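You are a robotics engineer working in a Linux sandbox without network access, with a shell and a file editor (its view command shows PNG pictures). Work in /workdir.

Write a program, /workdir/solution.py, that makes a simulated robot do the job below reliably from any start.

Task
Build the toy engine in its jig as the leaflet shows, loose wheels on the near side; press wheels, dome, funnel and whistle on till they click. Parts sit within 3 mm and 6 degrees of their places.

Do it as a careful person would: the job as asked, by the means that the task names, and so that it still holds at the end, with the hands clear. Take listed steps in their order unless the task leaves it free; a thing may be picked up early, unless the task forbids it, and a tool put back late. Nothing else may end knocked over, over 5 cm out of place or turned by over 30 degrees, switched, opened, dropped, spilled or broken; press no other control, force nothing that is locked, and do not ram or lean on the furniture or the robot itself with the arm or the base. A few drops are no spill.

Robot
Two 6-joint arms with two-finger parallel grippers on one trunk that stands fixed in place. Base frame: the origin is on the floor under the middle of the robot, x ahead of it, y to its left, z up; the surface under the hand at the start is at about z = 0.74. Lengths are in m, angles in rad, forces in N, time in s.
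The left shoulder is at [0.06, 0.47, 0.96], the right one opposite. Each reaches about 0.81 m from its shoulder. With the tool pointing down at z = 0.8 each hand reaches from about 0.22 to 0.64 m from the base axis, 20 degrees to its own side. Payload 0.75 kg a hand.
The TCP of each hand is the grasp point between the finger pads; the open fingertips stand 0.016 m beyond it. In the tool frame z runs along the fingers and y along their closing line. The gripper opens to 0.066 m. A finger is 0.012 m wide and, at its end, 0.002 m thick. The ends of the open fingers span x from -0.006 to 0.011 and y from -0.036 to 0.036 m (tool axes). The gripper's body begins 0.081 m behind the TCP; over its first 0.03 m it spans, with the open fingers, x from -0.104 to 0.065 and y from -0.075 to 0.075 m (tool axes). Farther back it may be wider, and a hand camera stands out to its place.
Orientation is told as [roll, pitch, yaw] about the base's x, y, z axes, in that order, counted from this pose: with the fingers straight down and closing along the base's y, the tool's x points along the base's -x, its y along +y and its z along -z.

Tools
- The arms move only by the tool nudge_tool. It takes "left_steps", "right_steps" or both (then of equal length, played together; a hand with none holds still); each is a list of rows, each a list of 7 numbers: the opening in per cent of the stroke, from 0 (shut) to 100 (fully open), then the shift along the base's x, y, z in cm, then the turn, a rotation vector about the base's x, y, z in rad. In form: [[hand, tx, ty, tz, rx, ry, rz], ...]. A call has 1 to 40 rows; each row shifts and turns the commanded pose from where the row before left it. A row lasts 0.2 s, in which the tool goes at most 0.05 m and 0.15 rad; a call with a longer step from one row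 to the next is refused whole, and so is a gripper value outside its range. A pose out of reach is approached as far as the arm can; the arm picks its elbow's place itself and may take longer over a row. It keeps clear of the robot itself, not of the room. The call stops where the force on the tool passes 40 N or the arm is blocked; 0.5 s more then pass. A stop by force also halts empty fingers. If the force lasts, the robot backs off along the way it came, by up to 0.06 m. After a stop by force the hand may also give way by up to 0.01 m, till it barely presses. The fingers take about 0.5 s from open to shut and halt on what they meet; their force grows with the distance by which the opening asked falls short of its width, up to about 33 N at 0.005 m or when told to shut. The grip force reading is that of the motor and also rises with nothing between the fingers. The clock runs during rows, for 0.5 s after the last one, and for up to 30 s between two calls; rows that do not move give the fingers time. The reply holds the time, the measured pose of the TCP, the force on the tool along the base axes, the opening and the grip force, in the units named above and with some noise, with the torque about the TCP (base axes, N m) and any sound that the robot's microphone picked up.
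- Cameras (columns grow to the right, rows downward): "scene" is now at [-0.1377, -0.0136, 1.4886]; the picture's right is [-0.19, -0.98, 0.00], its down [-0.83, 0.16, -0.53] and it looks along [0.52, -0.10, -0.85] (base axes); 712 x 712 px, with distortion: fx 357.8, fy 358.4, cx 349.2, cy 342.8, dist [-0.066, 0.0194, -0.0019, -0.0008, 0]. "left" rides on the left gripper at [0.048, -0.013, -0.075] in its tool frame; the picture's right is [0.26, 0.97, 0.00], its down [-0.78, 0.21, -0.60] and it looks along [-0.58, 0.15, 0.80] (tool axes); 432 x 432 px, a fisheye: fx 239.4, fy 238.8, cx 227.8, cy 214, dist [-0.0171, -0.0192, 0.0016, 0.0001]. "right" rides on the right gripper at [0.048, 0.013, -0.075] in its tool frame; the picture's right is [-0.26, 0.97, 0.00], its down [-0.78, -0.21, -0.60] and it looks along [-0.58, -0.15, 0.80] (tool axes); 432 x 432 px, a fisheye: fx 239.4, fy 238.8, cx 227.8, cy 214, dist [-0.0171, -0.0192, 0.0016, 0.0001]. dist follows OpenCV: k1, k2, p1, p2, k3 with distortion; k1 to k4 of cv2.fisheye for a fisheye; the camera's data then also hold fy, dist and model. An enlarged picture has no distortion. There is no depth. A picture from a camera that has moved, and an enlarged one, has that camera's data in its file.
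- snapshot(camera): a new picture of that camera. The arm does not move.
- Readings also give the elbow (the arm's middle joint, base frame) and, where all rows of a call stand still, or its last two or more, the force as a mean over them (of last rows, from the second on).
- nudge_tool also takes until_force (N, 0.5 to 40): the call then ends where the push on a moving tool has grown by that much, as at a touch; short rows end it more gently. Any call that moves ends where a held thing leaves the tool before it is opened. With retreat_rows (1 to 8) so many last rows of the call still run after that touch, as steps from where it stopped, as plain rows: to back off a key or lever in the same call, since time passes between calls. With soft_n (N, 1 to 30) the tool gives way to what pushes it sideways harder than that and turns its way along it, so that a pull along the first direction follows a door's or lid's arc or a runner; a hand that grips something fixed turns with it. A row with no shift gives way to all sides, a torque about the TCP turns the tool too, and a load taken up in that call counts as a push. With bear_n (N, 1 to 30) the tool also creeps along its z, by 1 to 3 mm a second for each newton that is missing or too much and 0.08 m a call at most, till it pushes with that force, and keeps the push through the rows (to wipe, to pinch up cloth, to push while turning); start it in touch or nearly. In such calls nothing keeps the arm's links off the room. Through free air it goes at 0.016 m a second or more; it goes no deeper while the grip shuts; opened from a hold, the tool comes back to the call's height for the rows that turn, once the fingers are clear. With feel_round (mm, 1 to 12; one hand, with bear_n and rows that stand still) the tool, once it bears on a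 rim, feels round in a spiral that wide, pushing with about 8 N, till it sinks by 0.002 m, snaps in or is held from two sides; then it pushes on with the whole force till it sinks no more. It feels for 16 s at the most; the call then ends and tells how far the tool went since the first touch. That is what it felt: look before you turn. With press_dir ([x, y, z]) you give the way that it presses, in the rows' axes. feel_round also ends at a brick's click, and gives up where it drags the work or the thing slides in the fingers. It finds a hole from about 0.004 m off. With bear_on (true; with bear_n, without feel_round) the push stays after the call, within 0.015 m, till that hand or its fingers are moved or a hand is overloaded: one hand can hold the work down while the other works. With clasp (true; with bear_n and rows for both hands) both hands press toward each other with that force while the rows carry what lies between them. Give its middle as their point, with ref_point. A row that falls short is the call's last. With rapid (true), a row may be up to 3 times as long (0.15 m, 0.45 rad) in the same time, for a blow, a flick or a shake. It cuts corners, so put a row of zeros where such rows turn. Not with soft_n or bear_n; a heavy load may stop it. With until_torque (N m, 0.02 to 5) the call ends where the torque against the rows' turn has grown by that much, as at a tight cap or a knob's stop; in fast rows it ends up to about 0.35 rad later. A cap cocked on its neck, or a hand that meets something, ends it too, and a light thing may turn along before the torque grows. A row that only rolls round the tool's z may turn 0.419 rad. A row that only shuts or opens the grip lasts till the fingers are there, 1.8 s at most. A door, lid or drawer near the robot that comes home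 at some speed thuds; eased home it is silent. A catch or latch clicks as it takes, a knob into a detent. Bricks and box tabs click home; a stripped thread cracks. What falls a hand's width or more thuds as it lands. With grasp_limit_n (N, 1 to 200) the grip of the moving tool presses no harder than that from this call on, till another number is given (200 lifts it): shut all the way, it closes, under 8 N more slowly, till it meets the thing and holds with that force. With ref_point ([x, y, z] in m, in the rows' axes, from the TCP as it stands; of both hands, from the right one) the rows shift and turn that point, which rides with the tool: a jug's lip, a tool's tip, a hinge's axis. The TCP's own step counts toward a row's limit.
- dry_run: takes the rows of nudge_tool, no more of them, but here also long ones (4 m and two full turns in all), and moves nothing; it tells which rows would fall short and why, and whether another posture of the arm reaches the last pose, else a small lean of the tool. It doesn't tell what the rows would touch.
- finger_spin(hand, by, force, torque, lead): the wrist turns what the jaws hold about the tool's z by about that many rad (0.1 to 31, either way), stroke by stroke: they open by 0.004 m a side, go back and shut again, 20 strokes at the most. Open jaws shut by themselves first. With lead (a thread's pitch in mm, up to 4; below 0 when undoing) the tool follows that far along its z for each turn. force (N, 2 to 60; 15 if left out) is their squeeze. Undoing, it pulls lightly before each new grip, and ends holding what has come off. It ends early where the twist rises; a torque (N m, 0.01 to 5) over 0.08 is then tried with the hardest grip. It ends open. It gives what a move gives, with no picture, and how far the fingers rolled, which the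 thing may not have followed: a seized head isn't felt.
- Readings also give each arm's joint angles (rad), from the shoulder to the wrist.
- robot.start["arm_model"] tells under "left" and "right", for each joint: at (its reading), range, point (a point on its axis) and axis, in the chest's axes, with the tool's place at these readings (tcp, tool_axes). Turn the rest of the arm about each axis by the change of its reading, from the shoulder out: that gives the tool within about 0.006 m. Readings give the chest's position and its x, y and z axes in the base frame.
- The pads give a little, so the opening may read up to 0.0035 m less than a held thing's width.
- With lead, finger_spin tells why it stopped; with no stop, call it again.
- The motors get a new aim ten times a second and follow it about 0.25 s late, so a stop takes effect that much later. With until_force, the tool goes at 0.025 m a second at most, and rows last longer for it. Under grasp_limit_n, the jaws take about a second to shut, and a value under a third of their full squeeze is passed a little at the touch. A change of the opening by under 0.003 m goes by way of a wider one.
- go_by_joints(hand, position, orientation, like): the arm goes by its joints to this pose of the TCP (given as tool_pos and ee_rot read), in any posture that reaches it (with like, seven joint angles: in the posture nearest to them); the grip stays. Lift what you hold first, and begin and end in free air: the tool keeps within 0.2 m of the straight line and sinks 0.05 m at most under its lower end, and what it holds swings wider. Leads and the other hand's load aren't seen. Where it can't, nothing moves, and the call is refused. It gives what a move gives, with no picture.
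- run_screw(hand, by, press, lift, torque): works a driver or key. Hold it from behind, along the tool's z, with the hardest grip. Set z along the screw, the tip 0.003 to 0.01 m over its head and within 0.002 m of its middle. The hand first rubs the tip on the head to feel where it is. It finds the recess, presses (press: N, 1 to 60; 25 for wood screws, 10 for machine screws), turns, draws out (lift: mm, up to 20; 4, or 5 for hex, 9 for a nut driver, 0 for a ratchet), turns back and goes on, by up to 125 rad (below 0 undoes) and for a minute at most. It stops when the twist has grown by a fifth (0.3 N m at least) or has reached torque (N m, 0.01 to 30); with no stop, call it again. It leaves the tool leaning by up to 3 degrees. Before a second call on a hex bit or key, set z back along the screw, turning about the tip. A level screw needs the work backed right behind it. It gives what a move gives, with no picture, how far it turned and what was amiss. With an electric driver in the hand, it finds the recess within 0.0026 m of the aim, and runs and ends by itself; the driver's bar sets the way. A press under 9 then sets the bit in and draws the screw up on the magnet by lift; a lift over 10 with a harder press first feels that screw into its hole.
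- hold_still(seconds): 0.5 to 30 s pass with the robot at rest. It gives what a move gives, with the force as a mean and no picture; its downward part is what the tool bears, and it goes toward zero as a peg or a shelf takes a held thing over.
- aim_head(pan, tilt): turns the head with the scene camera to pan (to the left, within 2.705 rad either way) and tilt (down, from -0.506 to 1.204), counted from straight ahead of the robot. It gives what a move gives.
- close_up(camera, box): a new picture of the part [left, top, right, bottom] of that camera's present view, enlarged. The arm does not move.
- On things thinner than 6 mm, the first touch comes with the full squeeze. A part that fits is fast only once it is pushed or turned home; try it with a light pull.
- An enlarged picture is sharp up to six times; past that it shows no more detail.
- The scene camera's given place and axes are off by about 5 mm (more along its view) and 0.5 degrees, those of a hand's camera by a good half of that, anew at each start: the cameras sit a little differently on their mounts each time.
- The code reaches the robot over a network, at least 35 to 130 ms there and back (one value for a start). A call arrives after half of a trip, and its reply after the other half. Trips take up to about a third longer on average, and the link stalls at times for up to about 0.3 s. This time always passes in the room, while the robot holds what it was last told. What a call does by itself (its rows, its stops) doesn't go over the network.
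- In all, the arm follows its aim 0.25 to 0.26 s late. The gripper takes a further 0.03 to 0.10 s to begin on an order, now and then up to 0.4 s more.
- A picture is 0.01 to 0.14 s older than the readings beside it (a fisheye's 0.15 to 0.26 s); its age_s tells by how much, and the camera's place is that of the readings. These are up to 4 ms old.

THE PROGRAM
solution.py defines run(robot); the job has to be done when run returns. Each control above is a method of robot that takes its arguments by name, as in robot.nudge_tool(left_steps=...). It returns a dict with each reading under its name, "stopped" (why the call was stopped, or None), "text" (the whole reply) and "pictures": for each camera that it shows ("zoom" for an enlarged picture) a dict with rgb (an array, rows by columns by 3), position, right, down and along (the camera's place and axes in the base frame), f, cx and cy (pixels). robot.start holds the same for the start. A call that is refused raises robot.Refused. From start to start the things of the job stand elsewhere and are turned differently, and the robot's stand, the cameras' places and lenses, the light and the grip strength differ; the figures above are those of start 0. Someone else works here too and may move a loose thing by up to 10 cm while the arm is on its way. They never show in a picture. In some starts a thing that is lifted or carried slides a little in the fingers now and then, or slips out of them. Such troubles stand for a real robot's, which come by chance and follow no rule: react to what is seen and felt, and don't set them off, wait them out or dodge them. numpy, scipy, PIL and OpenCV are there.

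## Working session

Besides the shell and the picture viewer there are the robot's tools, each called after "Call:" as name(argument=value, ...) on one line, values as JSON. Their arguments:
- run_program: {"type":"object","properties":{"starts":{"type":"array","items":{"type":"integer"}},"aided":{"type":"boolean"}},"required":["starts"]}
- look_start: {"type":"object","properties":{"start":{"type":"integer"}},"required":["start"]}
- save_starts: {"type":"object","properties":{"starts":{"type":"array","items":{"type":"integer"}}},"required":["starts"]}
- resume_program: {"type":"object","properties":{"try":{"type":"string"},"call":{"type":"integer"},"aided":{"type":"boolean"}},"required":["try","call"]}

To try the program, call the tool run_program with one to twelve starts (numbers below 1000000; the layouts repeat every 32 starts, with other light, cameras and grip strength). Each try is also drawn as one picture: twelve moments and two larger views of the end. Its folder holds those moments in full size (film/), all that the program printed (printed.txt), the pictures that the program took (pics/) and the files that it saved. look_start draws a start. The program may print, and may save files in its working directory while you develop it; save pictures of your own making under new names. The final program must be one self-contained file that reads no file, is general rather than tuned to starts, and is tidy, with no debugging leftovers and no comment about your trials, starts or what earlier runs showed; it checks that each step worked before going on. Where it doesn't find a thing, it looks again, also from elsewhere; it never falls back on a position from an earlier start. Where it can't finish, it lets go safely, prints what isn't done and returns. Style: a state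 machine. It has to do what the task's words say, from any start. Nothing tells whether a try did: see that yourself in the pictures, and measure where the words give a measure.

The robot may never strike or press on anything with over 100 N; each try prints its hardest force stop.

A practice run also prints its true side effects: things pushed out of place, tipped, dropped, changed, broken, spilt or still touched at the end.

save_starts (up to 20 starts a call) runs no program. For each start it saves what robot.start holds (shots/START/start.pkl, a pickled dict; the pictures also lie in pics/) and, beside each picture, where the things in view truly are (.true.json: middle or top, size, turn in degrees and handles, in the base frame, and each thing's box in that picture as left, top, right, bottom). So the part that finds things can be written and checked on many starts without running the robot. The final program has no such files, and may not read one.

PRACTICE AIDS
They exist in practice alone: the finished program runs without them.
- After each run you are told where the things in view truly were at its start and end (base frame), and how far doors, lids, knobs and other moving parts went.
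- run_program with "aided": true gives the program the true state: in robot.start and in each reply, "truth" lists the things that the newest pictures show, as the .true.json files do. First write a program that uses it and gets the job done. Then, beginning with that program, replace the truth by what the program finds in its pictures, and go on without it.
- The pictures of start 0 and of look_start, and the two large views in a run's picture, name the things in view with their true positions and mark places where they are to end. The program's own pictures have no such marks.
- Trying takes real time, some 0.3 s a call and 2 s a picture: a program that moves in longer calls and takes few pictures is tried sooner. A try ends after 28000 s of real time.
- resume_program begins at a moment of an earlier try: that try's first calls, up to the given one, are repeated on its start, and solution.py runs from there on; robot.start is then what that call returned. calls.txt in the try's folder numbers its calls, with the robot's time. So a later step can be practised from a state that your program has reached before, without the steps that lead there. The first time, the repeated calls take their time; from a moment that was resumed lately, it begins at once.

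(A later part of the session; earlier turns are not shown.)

```bash
cd /workdir && cat src/c_parts.py src/d_vision.py
```

```text
# ----------------------------------------------------------------------------- the engine's parts

TABLE = 0.74
SLOTS = (52, 0, -52)
AXLE_HEIGHT = 31


def jig_shape():
    """The jig with the chassis in it. The engine runs along y, with the tall peg at the plus end."""
    outline = [(-119, 20), (119, 20), (119, 36), (102, 36), (102, 55.8)]
    for y in SLOTS:
        outline += [(y + 8, 55.8), (y + 8, 37), (y + 5.5, 37), (y + 5.5, 26),
                    (y - 5.5, 26), (y - 5.5, 37), (y - 8, 37), (y - 8, 55.8)]
    shape = Shape().prism(outline + [(-102, 55.8), (-102, 36), (-119, 36)], (-20, 20), solid=False)
    shape.slab((-20, 20), (-119, 119), (0, 20)).box((-20, 20), (-119, 119), (20, 26))
    for lower, upper in (((-119, -57.5), (-102, -60)), ((-46.5, -5.5), (-44, -8)),
                         ((5.5, 46.5), (8, 44)), ((57.5, 119), (60, 102))):
        shape.box((-20, 20), lower, (25, 36)).box((-20, 20), upper, (35, 55.8))
    for y, top in ((78, 152), (26, 95.8), (-26, 120.4), (-78, 120.4)):
        shape.lathe([(5, 55), (5, top - 2.2), (3.5, top)], (0, y))
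    for end in (1, -1):
        shape.lathe([(3.9, 35), (3.9, 48.6), (2.6, 50.6)], (0, end * 110.5))
        shape.slab((-30.2, 30.2), sorted((end * 120, end * 150)), (0, 29)).mark(circle(3, 29.3, (0, end * 135)), Z)
        for side in (1, -1):
            shape.slab(sorted((side * 21, side * 30.2)), sorted((end * 95, end * 118.8)), (0, 29))
    return shape


def drum_shape(length, holes):
    """A lying cylinder, flat at the top and the bottom."""
    angles = np.linspace(-1, 1, 9) * np.arcsin(22 / 25)
    side = 25 * np.c_[np.cos(angles), np.sin(angles)]
    return Shape().prism(np.r_[side, -side] + (0, 22), (-length / 2, length / 2)).holes(5.5, holes, 0, 44)


def cab_shape():
    shape = Shape().slab((-26, 26), (-26, 26), (0, 66), corner=2).holes(5.5, [(0, 0)], 0, 66)
    window = circle(11.2, 26, (0, 46.5))[:, [2, 0, 1]]
    for quarter in range(4):
        turn = rot(Z * quarter * np.pi / 2)
        shape.mark(window @ turn.T, turn @ X)
    return shape


def wheel_shape():
    return Shape().lathe([(20, 0), (22, 2), (22, 10), (20, 12)])


class Kind:
    """A kind of part, as it stands upright on the origin.

    turns: in how many turns about z it looks the same (0 for round parts); flips: whether also upside down.
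    grips: (point between the pads, closing direction, width, how far the fingertips pass the point), in mm.
    sides: the directions that can point down once it has fallen over."""

    def __init__(self, name, pieces, turns, flips, grips, sides=()):
        self.name, self.pieces, self.round, self.flips = name, pieces, turns == 0, flips
        self.colour = pieces[0][1]
        self.corners = np.concatenate([corners for shape, _ in pieces for corners in shape.corners])
        self.height = self.corners[:, 2].max()
        self.middle = Z * self.height / 2
        self.turns = turns or 24
        self.symmetries = np.array([pose(rotation=rot(Z * 2 * np.pi * k / self.turns)) for k in range(self.turns)])
        if flips:
            self.symmetries = np.r_[self.symmetries, self.symmetries @ pose(Z * self.height, rot(X * np.pi))]
        self.grips = [(np.array(point) * MM, closing, width * MM, depth * MM) for point, closing, width, depth in grips]
        self.rests = [np.eye(4)] + [self.resting(pose(rotation=rot(turn_between(unit(side + 1e-6 * X), -Z)))) for side in sides]

    def resting(self, place):
        """The same turn, with the middle above the origin and the lowest point on it."""
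        return shifted(place, -np.r_[apply(place, self.middle)[:2], apply(place, self.corners)[:, 2].min()])

    def bodies(self, place):
        return [Body(shape, place, colour) for shape, colour in self.pieces]


AXLE = Kind("axle", [(wheel_shape(), "red"),
                     (Shape().lathe([(5, 11), (5, 54), (4, 54.01), (4, 64), (3, 66)], pieces=[(0, 1), (2, 4)]), "wood")],
            0, False, [((0, 0, 45), Y, 10, 5), ((0, 0, 60.5), Y, 8, 4)])
WHEEL = Kind("wheel", [(wheel_shape().holes(9.5, [(0, 0)], 0, 12).holes(5, [(0, 0)], 0, 12), "red")],
             0, True, [((0, 0, 6.5), Y, 44, 4), ((0, 0, 8.5), Y, 44, 4)])
KEEPER = Kind("keeper", [(Shape().slab((-7.4, 7.4), (-19.8, 19.8), (0, 18.8), corner=0.6, bevel=0.6), "walnut")],
              2, True, [((0, 0, 13), Y, 40, 2), ((0, 0, 9), X, 15, 3)])
BEAM = Kind("buffer beam", [(Shape().slab((-8, 8), (-29, 29), (0, 19.6), corner=1.5).holes(4.4, [(0, 0)], 0, 19.6), "yellow")],
            2, True, [((0, 0, 10), Y, 58, 3), ((0, 0, 10), X, 16, 3)])
PLATE = Kind("footplate", [(Shape().slab((-120, 120), (-29, 29), (0, 10), corner=3)
                            .holes(5.5, [(x, 0) for x in (-78, -26, 26, 78)], 0, 10), "walnut")],
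             2, True, [((0, 0, 5.5), Y, 58, 3), ((0, 0, 7.5), Y, 58, 3)])
BOILER = Kind("boiler", [(drum_shape(102, [(-26, 0), (26, 0)]), "green")], 2, True, [((0, 0, 22), Y, 50, 10)])
SMOKEBOX = Kind("smokebox", [(drum_shape(52, [(0, 0)]), "black")], 2, True,
                [((0, 0, 22), Y, 50, 10), ((0, 0, 26), X, 52, 3)])
CAB = Kind("cab", [(cab_shape(), "blue")], 4, False, [((0, 0, 46), Y, 52, 3)])
ROOF = Kind("roof", [(Shape().lathe([(29, 0), (29, 6), (12, 10)]).holes(5.5, [(0, 0)], 0, 10), "white")],
            0, False, [((0, 0, 4.5), Y, 58, 3), ((0, 0, 6.5), Y, 58, 3)])
WHISTLE = Kind("whistle", [(Shape().lathe([(9.8, 0), (9.8, 13), (5, 15), (5, 19), (7.5, 21), (7.5, 22), (3, 27)],
                                          pieces=[(0, 2), (3, 6)]), "red")],
               0, False, [((0, 0, 7), Y, 20, 4), ((0, 0, 9), Y, 20, 4)])
DOME = Kind("dome", [(Shape().lathe([(14, 0), (14, 12), (13.2, 15.5), (11.6, 18.7), (9.2, 21.4), (5, 23.4), (1, 24)]), "yellow")],
            0, False, [((0, 0, 7), Y, 28, 4), ((0, 0, 9), Y, 28, 4)])
FUNNEL = Kind("funnel", [(Shape().lathe([(11.5, 0), (11.2, 11), (10, 24), (16.8, 38), (16.8, 42)],
                                        pieces=[(0, 2), (2, 4)]), "black")],
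              0, False, [((0, 0, 39), Y, 34, 5)])


class Step:
    """One part's place in the jig's frame, in mm. It is guided from travel above that place to short of it."""

    def __init__(self, kind, position, turn, travel, short=0):
        self.kind, self.place = kind, pose(np.array(position) * MM, rot(turn * np.pi / 2))
        self.travel, self.short, self.entry = travel * MM, short * MM, -X if kind is WHEEL else Z


STEPS = ([Step(AXLE, (32, y, AXLE_HEIGHT), -Y, 30) for y in SLOTS]
         + [Step(WHEEL, (-22, y, AXLE_HEIGHT), -Y, 12) for y in SLOTS]
         + [Step(KEEPER, (0, y, 37), Z, 19, short=7) for y in SLOTS]
         + [Step(BEAM, (0, y, 36), Z, 20) for y in (110.5, -110.5)]
         + [Step(PLATE, (0, 0, 55.8), Z, 96), Step(BOILER, (0, 0, 65.8), Z, 55), Step(SMOKEBOX, (0, -78, 65.8), Z, 55),
            Step(CAB, (0, 78, 65.8), Z, 86), Step(ROOF, (0, 78, 131.8), Z, 20), Step(WHISTLE, (0, 78, 141.8), Z, 10),
            Step(DOME, (0, -26, 109.8), Z, 11), Step(FUNNEL, (0, -78, 109.8), Z, 11)])

JIG = jig_shape()
LEAFLET = Shape().loft([np.array([(lean, -210, z), (back, -210, z), (back, 210, z), (lean, 210, z)])
                        for lean, back, z in ((0, 170, 0), (160, 170, 255))])
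STAND = Shape().box((-400, 185), (-700, 700), (600, 840))


# ----------------------------------------------------------------------------- the hand's shape

FULL_GAP = 0.066
PAD_MIDDLE, FINGERTIP = 3.4 * MM, 15.5 * MM


def finger_shape(side):
    """One finger, with the end of its pad at y = 0. The pads lean together toward the tips."""
    levels = [(-74, -22, 18, 8, 31), (-50, -27, 29, 6.5, 30), (-30, -18.7, 17.4, 4.84, 22.2), (15.5, -1.6, 8.5, 0, 1.45)]
    rings = [np.array([(x0, side * y0, z), (x1, side * y0, z), (x1, side * y1, z), (x0, side * y1, z)])[::side]
             for z, x0, x1, y0, y1 in levels]
    shape = Shape().loft(rings[2:])
    shape.keep_edges(shape.ends[:, :, 2].max(1) > 0)
    return shape.solid(rings[1:3]).solid(rings[:2])


def palm_shape():
    """The rail, the two camera housings and the wrist."""
    shape = Shape().box((-24, 22), (-75, 75), (-103, -73)).box((20, 66), (-25, 25), (-94, -72))
    shape.solid([(x, y, z) for y in (-23, 23) for x, z in ((-20, -100), (-63, -112), (-103, -95), (-113, -118), (-74, -138), (-20, -138))])
    return shape.box((-24, 24), (-34, 34), (-230, -100))


FINGERS = {side: finger_shape(side) for side in (1, -1)}
PALM = palm_shape()


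def finger_bodies(tool, gap):
    return [Body(shape, tool @ pose(Y * side * gap / 2), "black") for side, shape in FINGERS.items()]


# ----------------------------------------------------------------------------- pictures

# The colours of each material from shade to glare, in a picture whose mat has the colour MAT.
MAT = np.array([100.0, 110.0, 106.0])
PALETTE = {
    "mat": [(46, 52, 48), (62, 70, 65), (82, 90, 86), (94, 107, 106), (110, 117, 112), (111, 126, 126), (132, 146, 144)],
    "wood": [(84, 62, 36), (120, 94, 60), (131, 114, 86), (173, 143, 108), (165, 150, 122), (206, 193, 167), (235, 225, 205)],
    "walnut": [(28, 16, 6), (46, 26, 5), (86, 55, 28), (95, 67, 46), (104, 80, 66), (139, 125, 124), (185, 182, 188)],
    "red": [(60, 10, 3), (96, 18, 5), (173, 52, 36), (163, 67, 59), (170, 100, 96)],
    "yellow": [(80, 62, 4), (133, 108, 3), (198, 166, 27), (206, 176, 66), (179, 161, 86)],
    "green": [(6, 36, 10), (14, 59, 15), (30, 90, 42), (66, 130, 83), (114, 162, 136)],
    "blue": [(2, 26, 64), (16, 52, 93), (43, 99, 176), (102, 139, 202), (74, 96, 125)],
    "white": [(156, 164, 170), (175, 195, 207), (210, 213, 218), (235, 244, 251)],
    "black": [(6, 9, 10), (16, 14, 9), (21, 18, 25), (41, 37, 41), (49, 48, 55), (83, 87, 97), (120, 124, 138)],
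}
COLOURS = list(PALETTE)


def tone(rgb):
    """Colour coordinates in which shade counts for little."""
    total = rgb.sum(-1) + 45
    return np.stack([(rgb[..., 0] - rgb[..., 1]) / total, (rgb[..., 1] - rgb[..., 2]) / total,
                     0.075 * np.log(total)], -1).astype(np.float32)


def colour_table():
    """The chance of each material for every colour on a grid of 64 levels a channel."""
    levels = np.arange(64) ** 2 / 11.0
    colours = np.stack(np.meshgrid(levels, levels, levels, indexing="ij"), -1).reshape(-1, 3)
    gaps = np.stack([cKDTree(tone(np.concatenate([np.linspace(a, b, 12) for a, b in zip(ramp, ramp[1:])]))).query(tone(colours))[0]
                     for ramp in PALETTE.values()])
    weights = np.exp((gaps.min(0) - gaps) / (0.004 + 1.0 / (colours.sum(1) + 45)))
    return (weights / weights.sum(0)).astype(np.float32)


COLOUR_TABLE = colour_table()


class View:
    """A picture with its lens and the pose at which its camera is believed to be."""

    def __init__(self, picture):
        left, _, right = np.linalg.svd(np.c_[picture["right"], picture["down"], picture["along"]])
        self.pose = pose(picture["position"], left @ right)
        self.image = cv2.GaussianBlur(np.asarray(picture["rgb"], np.float32), (0, 0), 0.7)
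        self.size = np.array(self.image.shape[1::-1])
        self.focal = np.array([picture["f"], picture.get("fy", picture["f"])])
        self.centre = np.array([picture["cx"], picture["cy"]])
        self.fisheye = picture.get("model") == "fisheye"
        self.dist = np.asarray(picture.get("dist", np.zeros(5)), float)
        self.mat, self.codes, self.chances = MAT, None, {}

    @property
    def eye(self):
        return self.pose[:3, 3]

    def project(self, points):
        x, y, z = np.moveaxis((np.asarray(points) - self.eye) @ self.pose[:3, :3], -1, 0)
        k = self.dist
        if self.fisheye:
            across = np.maximum(np.hypot(x, y), 1e-9)
            angle = np.arctan2(across, z)
            scale = angle * np.polyval([k[3], k[2], k[1], k[0], 1], np.minimum(angle, 1.5) ** 2) / across
            return np.stack([x * scale, y * scale], -1) * self.focal + self.centre
        a, b = x / np.maximum(z, 1e-3), y / np.maximum(z, 1e-3)
        r2 = a * a + b * b
        scale = 1 + k[0] * r2 + k[1] * r2 * r2
        return np.stack([a * scale + 2 * k[2] * a * b + k[3] * (r2 + 2 * a * a),
                         b * scale + k[2] * (r2 + 2 * b * b) + 2 * k[3] * a * b], -1) * self.focal + self.centre

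    def shows(self, pixels, margin=4):
        inside = ((pixels > margin) & (pixels < self.size - 1 - margin)).all(-1)
        if self.fisheye:
            inside &= np.linalg.norm(pixels - self.centre, axis=-1) < 0.93 * self.focal[0]
        return inside

    def balance(self, points, guess=None):
        """Takes the colour of the mat from points that mostly lie on it."""
        pixels = self.project(points)
        colours = sample(self.image, pixels[self.shows(pixels)])
        colours = colours[colours.sum(1) > 90]
        if guess is not None and len(colours):
            colours = colours[np.linalg.norm((tone(colours) - tone(guess)) * (1, 1, 0.6), axis=1) < 0.05]
        self.mat = np.median(colours, 0) if len(colours) > 30 else MAT if guess is None else guess
        self.codes, self.chances = None, {}

    def chance(self, colour, blur=0.0):
        """For each pixel, the chance that it shows this material."""
        if self.codes is None:
            levels = np.sqrt(self.image * (11 * MAT / self.mat).astype(np.float32)).round().clip(0, 63).astype(np.int32)
            self.codes = (levels[..., 0] * 64 + levels[..., 1]) * 64 + levels[..., 2]
        if (colour, blur) not in self.chances:
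            self.chances[colour, blur] = (cv2.GaussianBlur(self.chance(colour), (0, 0), blur) if blur
                                          else COLOUR_TABLE[COLOURS.index(colour)][self.codes])
        return self.chances[colour, blur]


def sample(image, pixels):
    """Reads an image between its pixels."""
    count = int(np.prod(pixels.shape[:-1]))
    flat = np.zeros((-(-max(count, 1) // 1024) * 1024, 2), np.float32)
    flat[:count] = pixels.reshape(-1, 2)
    values = cv2.remap(image, flat.reshape(-1, 1024, 2), None, cv2.INTER_LINEAR, borderMode=cv2.BORDER_REPLICATE)
    return values.reshape((-1,) + image.shape[2:])[:count].reshape(pixels.shape[:-1] + image.shape[2:])


class Outline:
    """The points on the edges of some bodies that a view should show."""

    def __init__(self, view, bodies, hiders, moved, spacing=4.0):
        self.view = view
        eye = apply(inv(moved), view.eye)
        points, tangents, outward, rim, colours = (np.concatenate(column) for column in
                                                   zip(*(self.trace(body, eye, moved, spacing) for body in bodies)))
        keep = view.shows(view.project(apply(moved, points)))
        for body in bodies:
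            keep[keep] = ~body.hides(eye, points[keep])
        for body in hiders:
            keep[keep] = ~body.hides(view.eye, apply(moved, points[keep]), skin=-0.8 * MM)
        points, tangents, outward, rim, colours = (column[keep] for column in (points, tangents, outward, rim, colours))
        beside = points + outward * (2.5 / view.focal[0]) * np.linalg.norm(points - eye, axis=1, keepdims=True)
        beyond = eye + unit(beside - eye) * 1.5
        for body, start, ends in [(b, eye, beyond) for b in bodies] + [(b, view.eye, apply(moved, beyond)) for b in hiders]:
            alike = rim & (colours == COLOURS.index(body.colour))
            if alike.any():
                rim[alike] = ~body.hides(start, ends[alike], skin=0)
        self.points, self.tangents, self.outward, self.rim, self.colours = points, tangents, outward, rim, colours

    def trace(self, body, eye, moved, spacing):
        """Points, directions and outward sides of the body's edges; rims are where it ends in the picture."""
        shape, turn = body.shape, body.pose[:3, :3]
        sight = apply(inv(body.pose), eye) - shape.ends.mean(1)
        facing = np.einsum("ekj,ej->ek", shape.normals, sight) > 0
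        rim = (facing[:, 0] != facing[:, 1]) & (shape.kinds != VALLEY)
        edges = np.flatnonzero(rim | (facing.all(1) & (shape.kinds != SMOOTH)))
        ends = apply(body.pose, shape.ends[edges])
        lengths = np.linalg.norm(np.diff(self.view.project(apply(moved, ends)), axis=1)[:, 0], axis=1)
        total = np.r_[0, np.cumsum(np.minimum(lengths, 600))]
        marks = np.arange(spacing / 2, total[-1], spacing)
        which = np.searchsorted(total, marks) - 1
        share = ((marks - total[which]) / np.diff(total)[which])[:, None]
        points = ends[which, 0] * (1 - share) + ends[which, 1] * share
        tangents = unit(ends[which, 1] - ends[which, 0])
        outward = unit(np.cross(tangents, eye - points))
        outward *= np.where((outward * (shape.normals[edges[which]].sum(1) @ turn.T)).sum(1) < 0, -1, 1)[:, None]
        return points, tangents, outward, rim[edges[which]], np.full(len(points), COLOURS.index(body.colour))

    def linearise(self, moved, pivot, spread):
        """Pixels, outward normals, and how the pixels move with each column of the spread."""
        points, turn = apply(moved, self.points), moved[:3, :3]
        pixels = self.view.project(points)
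        slopes = np.stack([self.view.project(points + 1e-5 * axis) - pixels for axis in (X, Y, Z)], -1) / 1e-5
        along = unit(np.einsum("nij,nj->ni", slopes, self.tangents @ turn.T))
        normals = np.c_[along[:, 1], -along[:, 0]]
        normals *= np.sign(np.einsum("ni,nij,nj->n", normals, slopes, self.outward @ turn.T))[:, None]
        speeds = spread[:3].T[None] + np.cross(spread[3:].T[None], (points - apply(moved, pivot))[:, None])
        return pixels, normals, np.einsum("nij,nkj->nik", slopes, speeds)

    def own_colour(self, pixels, blur=0.0, among=slice(None)):
        """The chance, at some pixels for each point, of that point's own material."""
        colours, out = self.colours[among], np.zeros(pixels.shape[:-1], np.float32)
        for colour in np.unique(colours):
            out[colours == colour] = sample(self.view.chance(COLOURS[colour], blur), pixels[colours == colour])
        return out

    def edges(self, pixels, normals, reach):
        """Where edges of the picture cross each normal, and how well each suits the point."""
        steps = np.arange(-reach - 3, reach + 3.1, 0.5)
        line = pixels[:, None] + normals[:, None] * steps[:, None]
        along = np.c_[-normals[:, 1], normals[:, 0]][:, None] * 1.5
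        values = sum(sample(self.view.image, line + k * along) for k in (-1, 0, 1)) * (MAT / self.view.mat / 3)
        slope = np.linalg.norm(values[:, 6:-4] - values[:, 4:-6], axis=2)
        before, here, after = slope[:, :-2], slope[:, 1:-1], slope[:, 2:]
        peak = (here > before) & (here >= after) & (here > 2.5)
        offsets = steps[6:-6] + np.where(peak, 0.25 * (before - after) / np.minimum(before - 2 * here + after, -1e-6), 0)
        own = self.own_colour(line)
        inside, outside = np.maximum(own[:, :-12], own[:, 3:-9]), np.minimum(own[:, 12:], own[:, 9:-3])
        suits = np.where(self.rim[:, None], 0.1 + 0.9 * (0.25 + 0.75 * inside) * (1 - outside),
                         0.1 + 0.4 * np.maximum(inside, outside))
        return offsets, np.where(peak, here / (here + 8), 0) * suits


class Match:
    """The rigid motion that lays the outlines of some bodies onto what the views show.

    The columns of spread are the likely motions about the pivot, one standard deviation each."""

    def __init__(self, views, bodies, hiders, pivot, spread):
        self.views, self.bodies, self.hiders = views, bodies, hiders
        self.pivot, self.spread = np.asarray(pivot, float), spread
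        self.amounts = np.zeros(spread.shape[1])
        self.information = np.eye(spread.shape[1])
        self.score, self.count = 0.0, 0
        outlines = self.outlines()
        if sum(outline.rim.sum() for outline in outlines) >= 8:
            if self.search(outlines):
                outlines = self.outlines()
            self.refine(outlines, 7, (3.0, 2.5, 2.0, 1.5))
            self.refine(self.outlines(), 4, (1.5, 1.2, 1.0, 0.8, 0.8))

    @property
    def motion(self):
        return motion(self.spread @ self.amounts, self.pivot)

    @property
    def covariance(self):
        return self.spread @ np.linalg.inv(self.information) @ self.spread.T

    def outlines(self):
        return [Outline(view, self.bodies, self.hiders, self.motion) for view in self.views]

    def search(self, outlines):
        """Tries many motions against the blurred colours, narrowing in on the best."""
        random, size = np.random.default_rng(0), len(self.amounts)
        doubt, searched = np.eye(size), False
        for _ in range(9):
            parts = []
            for outline in outlines:
                rims = np.flatnonzero(outline.rim)
                rims = rims[::len(rims) // 160 + 1]
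                parts.append([outline, rims] + [column[rims] for column in outline.linearise(self.motion, self.pivot, self.spread)])
            width = np.median(np.concatenate([np.linalg.norm(part[4] @ doubt, axis=(1, 2)) for part in parts]))
            if width < 2.0:
                break
            blur = float(2 ** np.clip(np.floor(np.log2(width / 3)), 0, 3))
            tries = random.standard_normal((900, size)) @ doubt.T * 1.2
            merit = -0.004 * ((self.amounts + tries) ** 2).sum(1)
            for outline, rims, pixels, normals, speeds in parts:
                at, step = pixels[:, None] + np.einsum("nik,tk->nti", speeds, tries), normals[:, None] * (1.5 + blur)
                contrast = outline.own_colour(at - step, blur, rims) - outline.own_colour(at + step, blur, rims)
                merit += contrast.sum(0) / sum(len(part[1]) for part in parts)
            best = tries[np.argsort(-merit)[:25]]
            centre = best[:8].mean(0)
            doubt = np.linalg.cholesky((best - centre).T @ (best - centre) / len(best) + 0.04 * doubt @ doubt.T)
            self.amounts, searched = self.amounts + centre, True
        return searched

    def refine(self, outlines, reach, widths):
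        """Draws the outline to the nearest suitable edges, with a narrowing tolerance in pixels."""
        rows = []
        for outline in outlines:
            pixels, normals, speeds = outline.linearise(self.motion, self.pivot, self.spread)
            rows.append((np.einsum("ni,nik->nk", normals, speeds), *outline.edges(pixels, normals, reach), outline.rim))
        slopes, offsets, strengths, rim = (np.concatenate(column) for column in zip(*rows))
        if not rim.any():
            return
        start = self.amounts
        for width in widths:
            misses = offsets - (slopes @ (self.amounts - start))[:, None]
            pulls = strengths * np.exp(-0.5 * (misses / width) ** 2)
            total = pulls.sum(1)
            weights = total / (total + 0.12) * np.where(rim, 1, 0.6)
            trust = weights / (0.5 * width) ** 2 / max(1, weights.sum() / 60)
            self.information = slopes.T @ (slopes * trust[:, None]) + np.eye(len(start))
            pull = slopes.T @ (trust * (pulls * misses).sum(1) / (total + 1e-9)) - self.amounts
            self.amounts = self.amounts + np.linalg.solve(self.information, pull)
        found = (strengths * np.exp(-0.5 * (misses / 1.2) ** 2)).max(1)
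        self.score, self.count = float(np.minimum(found[rim] / 0.35, 1).mean()), int(rim.sum())


def spread_of(shift, turn):
    """Likely motions from standard deviations along and about the axes; zero rules a motion out."""
    sizes = np.r_[np.broadcast_to(shift, 3), np.broadcast_to(turn, 3)]
    return np.diag(sizes)[:, sizes > 0]
```

```bash
cd /workdir && cat src/e_arm.py src/f_world.py
```

```text
# ----------------------------------------------------------------------------- arms

SHOULDERS = {"left": np.array([0.06, 0.47, 0.96]), "right": np.array([0.06, -0.47, 0.96])}
UPPER_ARM, CRANK, FOREARM, HAND_LENGTH = 0.30586, 0.1961, 0.2999, 0.1998
JOINT_RANGE = np.array([(-1.75, 1.75), (-1.7, 1.19), (0.2, 3.0), (-2.2, 2.2), (0.2, 2.17), (-3.0, 3.0)]).T
JOINT_SIGNS = {"left": np.array([-1, 1, 1, -1, 1, -1]), "right": np.ones(6)}
REVERSAL_DOUBTS = np.array([3.0, 0.7, 1.5, 5.0, 5.0, 5.0]) * 1e-3
DOWN = np.diag([-1.0, 1.0, -1.0])
CAMERA_MOUNTS = {hand: pose((0.0481, -side * 0.0127, -0.0745), rot(Z * -side * 0.2588) @ rot(Y * -0.6395) @ rot(Z * np.pi / 2))
                 for hand, side in zip(HANDS, (1, -1))}


def about_y(angle):
    c, s = np.cos(angle), np.sin(angle)
    return np.array([[c, 0, s], [0, 1, 0], [-s, 0, c]])


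def about_z(angle):
    c, s = np.cos(angle), np.sin(angle)
    return np.array([[c, -s, 0], [s, c, 0], [0, 0, 1]])


def links(hand, q):
    """The tool's pose, and a point on each joint's axis with its direction."""
    waist = about_z(q[0])
    forearm = waist @ about_y(q[1] + q[2])
    rolled = forearm @ about_z(q[3])
    tool = rolled @ about_y(q[4]) @ about_z(q[5])
    shoulder = SHOULDERS[hand]
    elbow = shoulder + waist @ about_y(q[1] + CRANK)[:, 2] * UPPER_ARM
    wrist = elbow + forearm[:, 2] * FOREARM
    return (pose(wrist + tool[:, 2] * HAND_LENGTH, tool), np.array([shoulder, shoulder, elbow, elbow, wrist, wrist]),
            np.array([Z, waist[:, 1], waist[:, 1], forearm[:, 2], rolled[:, 1], tool[:, 2]]))


def forward(hand, q):
    return links(hand, q)[0]


def inverse(hand, tools):
    """The joint angles for tool poses, with the elbow up and the wrist unflipped; NaN out of reach."""
    x, y, z = np.moveaxis(tools[..., :3, 3] - tools[..., :3, 2] * HAND_LENGTH - SHOULDERS[hand], -1, 0)
    cosine = (x * x + y * y + z * z - UPPER_ARM ** 2 - FOREARM ** 2) / (2 * UPPER_ARM * FOREARM)
    waist, bend = np.arctan2(y, x), np.arccos(np.where(np.abs(cosine) < 1, cosine, np.nan))
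    lean = np.arctan2(np.hypot(x, y), z) - np.arctan2(FOREARM * np.sin(bend), UPPER_ARM + FOREARM * cosine)
    c, s, cp, sp = np.cos(waist), np.sin(waist), np.cos(lean + bend), np.sin(lean + bend)
    forearm = np.array([[c * cp, s * cp, -sp], [-s, c, 0 * c], [c * sp, s * sp, cp]])
    m = np.einsum("ij...,...jk->ik...", forearm, tools[..., :3, :3])
    return np.stack([waist, lean - CRANK, bend + CRANK, np.arctan2(m[1, 2], m[0, 2]),
                     np.arccos(m[2, 2].clip(-1, 1)), np.arctan2(m[2, 1], -m[2, 0])], -1)


def jacobian(hand, q, point=(0, 0, 0)):
    """How a point of the tool shifts and turns with each joint."""
    tool, points, axes = links(hand, q)
    return np.c_[np.cross(axes, apply(tool, point) - points), axes].T


def sag_and_friction(hand, q):
    """How far each joint hangs past its aim, and how far it trails its aim when it turns."""
    tool, points, axes = links(hand, q)
    centres = np.array([(points[1] + points[2]) / 2, (points[2] + points[4]) / 2, points[4] + 0.08 * tool[:3, 2]])
    weights = np.array([[0, 0, 0], [7.8, 5.9, 8.8], [0, 5.9, 8.8], [0, 0, 8.8], [0, 0, 8.8], [0, 0, 0]])
    torques = np.einsum("jm,jmk,jk->j", weights, np.cross(centres - points[:, None], -Z), axes)
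    return (torques * (0, 2.9e-3, 2.1e-3, 4e-3, 4e-3, 0),
            np.array([2.3, 1.2, 4.5, 2.8, 2.5, 3.5]) * 1e-3 + np.abs(torques) * (0, 1.6e-3, 0, 0, 0, 0))


class Calibration:
    """How the hands and their cameras truly lie, as learnt from pictures of the jig and the fingers.

    The world is the frame in which the jig stands where the head camera put it. The unknowns are
    the robot's place in it and, for each arm, its foot, its joints' offsets and its camera's mount."""

    DOUBTS = np.r_[0.01, 0.01, 0.001, 0.001, 0.001, 0.01,
                   np.tile(np.r_[[0.001] * 6, 0.014, 0.012, 0.014, 0.04, 0.03, 0.03, 0.002, 0.002, 0.0035, [0.004] * 3], 2)]
    NOISE = np.diag([0.25 * MM] * 3 + [0.0012] * 3) ** 2

    def __init__(self, pivot):
        self.pivot, self.sightings, self.mounts = pivot, [], []
        self.errors, self.covariance = np.zeros(len(self.DOUBTS)), np.diag(self.DOUBTS ** 2)

    @staticmethod
    def columns(hand, group):
        first = 6 + 18 * HANDS.index(hand) + 6 * ("foot", "joints", "mount").index(group)
        return slice(first, first + 6)

    def base(self, hand):
        return motion(self.errors[:6] + self.errors[self.columns(hand, "foot")], self.pivot)

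    def mount(self, hand):
        return stepped(CAMERA_MOUNTS[hand], self.errors[self.columns(hand, "mount")])

    def tool(self, hand, q):
        return self.base(hand) @ forward(hand, q + self.errors[self.columns(hand, "joints")])

    def joints(self, hand, tools):
        return inverse(hand, inv(self.base(hand)) @ tools) - self.errors[self.columns(hand, "joints")]

    def camera(self, hand, q):
        """The camera's pose, and how it shifts and turns with each unknown."""
        tool, points, axes = links(hand, q + self.errors[self.columns(hand, "joints")])
        camera, turn = tool @ self.mount(hand), tool[:3, :3]
        slopes = np.zeros((6, len(self.errors)))
        slopes[:, :6] = np.eye(6)
        slopes[:3, 3:6] = np.cross(np.eye(3), camera[:3, 3] - self.pivot).T
        slopes[:, self.columns(hand, "foot")] = slopes[:, :6]
        slopes[:, self.columns(hand, "joints")] = np.c_[np.cross(axes, camera[:3, 3] - points), axes].T
        slopes[:, self.columns(hand, "mount")] = np.kron(np.eye(2), turn)
        return self.base(hand) @ camera, slopes

    def camera_doubt(self, hand, q):
        slopes = self.camera(hand, q)[1]
        return slopes @ self.covariance @ slopes.T + self.NOISE

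    def add_sighting(self, hand, q, camera, covariance):
        self.sightings.append((hand, q, camera, np.linalg.inv(covariance + self.NOISE)))
        self.solve()

    def add_mount(self, hand, mount, covariance):
        self.mounts.append((hand, mount, np.linalg.inv(covariance + self.NOISE * 2)))
        self.solve()

    def solve(self):
        """Least squares over all that was seen; what disagrees with the rest counts for less."""
        for attempt in range(3):
            rows = []
            for hand, q, seen, trust in self.sightings:
                camera, slopes = self.camera(hand, q)
                rows.append((slopes, difference(seen, camera), trust))
            for hand, seen, trust in self.mounts:
                rows.append((np.eye(len(self.errors))[self.columns(hand, "mount")], difference(seen, self.mount(hand)), trust))
            information = np.diag(self.DOUBTS ** -2.0)
            pull = -information @ self.errors
            for slopes, miss, trust in rows:
                extra = slopes @ self.covariance @ slopes.T
                weight = 1 / (1 + miss @ np.linalg.solve(np.linalg.inv(trust) + extra, miss) / 30)
                information = information + weight * slopes.T @ trust @ slopes
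                pull = pull + weight * slopes.T @ trust @ miss
            self.errors = self.errors + np.linalg.solve(information, pull)
        self.covariance = np.linalg.inv(information)


class Link:
    """The robot, with its latest readings and the sounds heard since they were last asked for."""

    def __init__(self, robot):
        self.robot, self.readings, self.sounds = robot, dict(robot.start), []

    def call(self, control, **arguments):
        reply = getattr(self.robot, control)(**arguments)
        self.readings.update(reply)
        self.sounds += [line for line in reply["text"].splitlines() if line.startswith("sound")]
        return reply

    def heard(self, word):
        sounds, self.sounds = self.sounds, []
        return any(word in sound for sound in sounds)


class Arm:
    """Moves one hand along true poses in the world, making up for its joints' sag and friction.

    goal is where the joints are being steered to, and aim is what the motors are told for that."""

    def __init__(self, link, hand, calibration):
        self.link, self.hand, self.calibration = link, hand, calibration
        self.opening = FULL_GAP
        self.read()
        self.anchor(np.zeros(6))

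    def read(self):
        """Takes the joints' angles from their own coarse readings and from the finer pose of the tool."""
        readings = self.link.readings
        angles = np.array(readings[self.hand + "_joint angles"])[[0, 1, 3, 4, 5, 6]] * JOINT_SIGNS[self.hand]
        roll, pitch, yaw = readings[self.hand + "_ee_rot"]
        tool = pose(readings[self.hand + "_tool_pos"], about_z(yaw) @ about_y(pitch) @ rot(X * roll) @ DOWN)
        weights = np.repeat([6.0, 0.5], 3)
        rows = np.r_[jacobian(self.hand, angles) * weights[:, None], np.eye(6)]
        miss = np.r_[difference(tool, forward(self.hand, angles)) * weights, np.zeros(6)]
        self.q = angles + np.linalg.lstsq(rows, miss, rcond=None)[0]
        self.gap = readings[self.hand + "_finger_gap"]

    def anchor(self, sides):
        """Infers the motors' aim from where the joints have come to rest."""
        sag, friction = sag_and_friction(self.hand, self.q)
        self.goal, self.sides, self.aim = self.q, sides, self.q - sag + sides * friction

    @property
    def tool(self):
        return self.calibration.tool(self.hand, self.q)

    @property
    def steered(self):
        return self.calibration.tool(self.hand, self.goal)

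    def reach(self, tools):
        """The joint angles for tool poses; NaN where they are out of range."""
        q = self.calibration.joints(self.hand, tools)
        return np.where(((q > JOINT_RANGE[0]) & (q < JOINT_RANGE[1])).all(-1, keepdims=True), q, np.nan)

    def follow(self, path, openings=None, **options):
        """Goes through the joint angles of a path, a row each. Tells whether all of the rows ran."""
        rows = []
        for q, opening in zip(path, openings or itertools.repeat(self.opening)):
            turning = ((q - self.goal) * self.sides > 0) | (np.abs(q - self.goal) > 0.001)
            self.sides, self.goal = np.where(turning, np.sign(q - self.goal), self.sides), np.where(turning, q, self.goal)
            sag, friction = sag_and_friction(self.hand, self.goal)
            before, self.aim, self.opening = self.aim, self.goal - sag + self.sides * friction, opening
            step = difference(forward(self.hand, self.aim), forward(self.hand, before))
            rows.append([100 * float(np.clip(opening / FULL_GAP, 0, 1))] + (step * (100, 100, 100, 1, 1, 1)).tolist())
        for first in range(0, len(rows), 40):
            reply = self.link.call("nudge_tool", **{self.hand + "_steps": rows[first:first + 40]}, **options)
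            self.read()
            if reply["stopped"]:
                self.anchor(np.zeros(6))
                return False
        return True

    def swing(self, *goals):
        """Moves through free air, straight through the joints' angles from goal to goal."""
        knots = np.array([self.goal, *goals])
        path = np.concatenate([np.linspace(a, b, 16, endpoint=False) for a, b in zip(knots, knots[1:])] + [knots[-1:]])
        poses = [forward(self.hand, q) for q in path]
        steps = np.array([difference(b, a) for a, b in zip(poses, poses[1:])])
        rows = np.r_[0, np.cumsum(np.linalg.norm(steps / np.repeat([0.032, 0.11], 3), axis=1))]
        marks = np.r_[0.4, np.arange(1.2, rows[-1] - 1.0, 1.0), rows[-1] - np.array([1.0, 0.4, 0.1, 0])]
        marks = np.unique(marks.clip(min(0.1, rows[-1]), rows[-1]))
        done = self.follow(np.stack([np.interp(marks, rows, column) for column in path.T], 1))
        if done and norm(difference(self.tool, self.steered)[:3]) > 4 * MM:
            self.anchor(self.sides)
        return done

    def glide(self, target, stride=0.015, **options):
        """Steers the tool straight to a pose, easing in at the end."""
        start = self.steered
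        step = difference(target, start)
        count = int(np.ceil(max(norm(step[:3]) / stride, norm(step[3:]) / 0.08, 1e-6)))
        shares = np.arange(1, count + 1) / count if count < 3 else np.r_[np.arange(1, count), count - 0.3, count] / count
        path = self.calibration.joints(self.hand, np.array([stepped(start, step * share) for share in shares]))
        return bool(np.isfinite(path).all()) and self.follow(path, **options)

    def shift(self, vector, stride=0.015, **options):
        return self.glide(shifted(self.steered, vector), stride, **options)

    def miss(self, target, point):
        """How far a point of the tool has to shift, and the tool to turn, to get to the target."""
        return difference(target @ pose(point), self.tool @ pose(point))

    def correction(self, miss, point, tolerances):
        """The joints' steps that best take away a miss. A joint that has to turn back is used the least."""
        slopes = jacobian(self.hand, self.q, point) / tolerances[:, None]
        doubts = np.full(6, 0.008)
        for _ in range(2):
            step = np.linalg.solve(slopes.T @ slopes + np.diag(doubts ** -2.0), slopes.T @ (miss / tolerances))
            doubts = np.where(step * self.sides < 0, REVERSAL_DOUBTS, 0.008)
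        return step

    def settle(self, target, tolerances, point=np.zeros(3), tries=8):
        """Corrects the tool's pose till each part of its miss is within the tolerances."""
        for _ in range(tries):
            miss = self.miss(target, point)
            excess = np.abs(miss / tolerances).max()
            if excess < 1:
                return True
            self.follow([self.goal + self.correction(miss, point, tolerances * 0.5 / max(1, excess / 2))])
        return np.abs(self.miss(target, point) / tolerances).max() < 1

    def set_gap(self, opening, **options):
        return self.follow([self.goal] * 3, [opening] * 3, **options)


# ----------------------------------------------------------------------------- the table

class Thing:
    """One part, where it is believed to be."""

    def __init__(self, kind, place):
        self.kind, self.pose, self.fitted = kind, place, False

    @property
    def bodies(self):
        return self.kind.bodies(self.pose)

    @property
    def middle(self):
        return apply(self.pose, self.kind.middle)

    @property
    def upright(self):
        return abs(self.pose[2, 2]) > 0.95


class World:
    """The jig, the leaflet and the parts that have been found."""

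    def __init__(self, jig):
        self.jig, self.leaflet, self.things = jig, None, []

    def fixtures(self):
        leaflet = [] if self.leaflet is None else [Body(LEAFLET, self.leaflet, "white")]
        return [Body(STAND, np.eye(4), "black")] + leaflet

    def engine(self, without=None):
        return [Body(JIG, self.jig, "wood")] + [body for thing in self.things if thing.fitted and thing is not without
                                                for body in thing.bodies]

    def loose(self, without=None):
        return [body for thing in self.things if not thing.fitted and thing is not without for body in thing.bodies]

    def bodies(self, without=None):
        return self.fixtures() + self.engine(without) + self.loose(without)

    def missing(self):
        """The kinds of the parts that have not been found, one entry a part."""
        return list((Counter(step.kind for step in STEPS) - Counter(thing.kind for thing in self.things)).elements())

    def mat_points(self):
        return self.jig[:3, 3] + np.mgrid[-0.2:0.2:0.008, -0.55:0.55:0.008, 0:1].reshape(3, -1).T


class Ground:
    """Views from one eye, laid flat on a stretch of the table, in which parts are found by their colours."""

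    STEP = 1.5 * MM

    def __init__(self, views, low, high, known):
        self.views, self.eye, self.low = views, views[0].eye, np.asarray(low, float)
        rows, columns = np.mgrid[low[0]:high[0]:self.STEP, low[1]:high[1]:self.STEP]
        grid = np.stack([rows, columns, np.full(rows.shape, TABLE)], -1)
        self.open = np.zeros(rows.shape, np.uint8)
        self.chances = {colour: np.zeros(rows.shape, np.float32) for colour in COLOURS[1:]}
        for view in views:
            pixels = view.project(grid)
            fresh = view.shows(pixels, 2) & (self.open == 0)
            self.open[fresh] = 1
            for colour, chance in self.chances.items():
                chance[fresh] = sample(view.chance(colour), pixels[fresh])
        self.guesses = {}
        self.cover(known)

    def cells(self, points):
        """The column and row on which the eye sees each point."""
        drop = np.maximum(self.eye[2] - points[:, 2:], 0.01)
        return ((self.eye + (points - self.eye) * (self.eye[2] - TABLE) / drop)[:, :2] - self.low)[:, ::-1] / self.STEP

    def paint(self, canvas, body, value, origin=(0, 0)):
        for corners in body.shape.corners:
            outline = cv2.convexHull(((self.cells(apply(body.pose, corners)) - origin) * 8).round().astype(np.int32))
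            cv2.fillConvexPoly(canvas, outline, value, shift=3)

    def cover(self, bodies):
        """Leaves out what these bodies hide."""
        hidden = np.zeros_like(self.open)
        for body in bodies:
            self.paint(hidden, body, 1)
        self.open &= 1 - cv2.dilate(hidden, np.ones((3, 3), np.uint8))

    def hidden(self, thing):
        """Whether most of a part would not show."""
        mask = np.zeros_like(self.open)
        for body in thing.bodies:
            self.paint(mask, body, 1)
        return (mask & self.open).sum() <= 0.5 * mask.sum()

    def patches(self, colour):
        mask = cv2.morphologyEx((self.chances[colour] > 0.5) * self.open, cv2.MORPH_OPEN, np.ones((3, 3), np.uint8))
        return [tuple(stats) for stats in cv2.connectedComponentsWithStats(mask)[2][1:] if 35 < stats[4] < 30000]

    def fit(self, kind, place, patch):
        """Slides the part's silhouette over a patch. Gives the area explained, its share of the whole, and the pose."""
        cells = self.cells(apply(place, kind.corners))
        origin = np.floor(cells.min(0)) - 4
        labels = np.zeros((np.ceil(cells.max(0)) + 5 - origin).astype(int)[::-1], np.uint8)
        for label, body in enumerate(kind.bodies(place), 1):
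            self.paint(labels, body, label, origin)
        around = cv2.dilate(labels, np.ones((7, 7), np.uint8)).astype(bool) & (labels == 0)
        margin = np.maximum(np.array(labels.shape[::-1]) - patch[2:4], 0) + 5
        corner, size = np.array(patch[:2]) - margin, np.array(patch[2:4]) + 2 * margin

        def window(image):
            return cv2.warpAffine(image, np.c_[np.eye(2), -corner], tuple(map(int, size)), flags=cv2.INTER_NEAREST)

        def slide(image, template):
            return cv2.matchTemplate(image, template.astype(np.float32), cv2.TM_CCORR)

        seen = window(self.open).astype(np.float32)
        gain = -slide(seen * window(self.chances[kind.colour]), around)
        for label, (_, colour) in enumerate(kind.pieces, 1):
            gain += slide(seen * (1.7 * window(self.chances[colour]) - 0.7), labels == label)
        _, best, _, at = cv2.minMaxLoc(gain)
        share = best / max(slide(seen, labels > 0)[at[::-1]], 0.5 * np.count_nonzero(labels))
        nearer = 1 - kind.height / 2 / (self.eye[2] - TABLE)
        return best, share, shifted(place, np.r_[(corner + at - origin)[::-1] * self.STEP * nearer, 0])

    def guess(self, kind, patch, fallen):
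        if (kind, patch, fallen) not in self.guesses:
            centre = np.r_[self.low + (np.array(patch[:2]) + np.array(patch[2:4]) / 2)[::-1] * self.STEP, TABLE]
            centre[:2] += (self.eye - centre)[:2] * kind.height / 2 / (self.eye[2] - TABLE)
            count = 6 if kind is CAB else 30 if kind is PLATE else 12
            turns = [(0, [0] if kind.round else np.arange(count) * 2 * np.pi / kind.turns / count)]
            turns += [(rest, np.arange(24) * np.pi / 12) for rest in range(1, len(kind.rests) if fallen else 0)]
            fits = [self.fit(kind, pose(centre, rot(Z * yaw)) @ kind.rests[rest], patch) for rest, yaws in turns for yaw in yaws]
            self.guesses[kind, patch, fallen] = self.fit(kind, max(fits, key=lambda fit: fit[0])[2], patch)
        return self.guesses[kind, patch, fallen]

    def find(self, kinds, hiders, fallen=False):
        """The parts of these kinds that show, best explained first, each confirmed by its edges."""
        kinds, found, refused = list(kinds), [], set()
        while True:
            guesses = [(*self.guess(kind, patch, fallen), kind, patch) for kind in dict.fromkeys(kinds)
                       for patch in self.patches(kind.colour) if (kind, patch) not in refused]
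            guesses = [guess for guess in guesses if guess[1] > 0.3]
            if not guesses:
                return found
            _, _, place, kind, patch = max(guesses, key=lambda guess: guess[0] * guess[1])
            thing = Thing(kind, place)
            views = [view for view in self.views if view.shows(view.project(thing.middle), -20)]
            match = Match(views or self.views, thing.bodies, hiders + [body for other in found for body in other.bodies],
                          thing.middle, spread_of((3 * MM, 3 * MM, 0), (0, 0, 0.1)))
            if match.score < 0.62:
                refused.add((kind, patch))
                continue
            thing.pose, thing.score = match.motion @ place, match.score
            found.append(thing)
            kinds.remove(kind)
            self.cover(thing.bodies)
```

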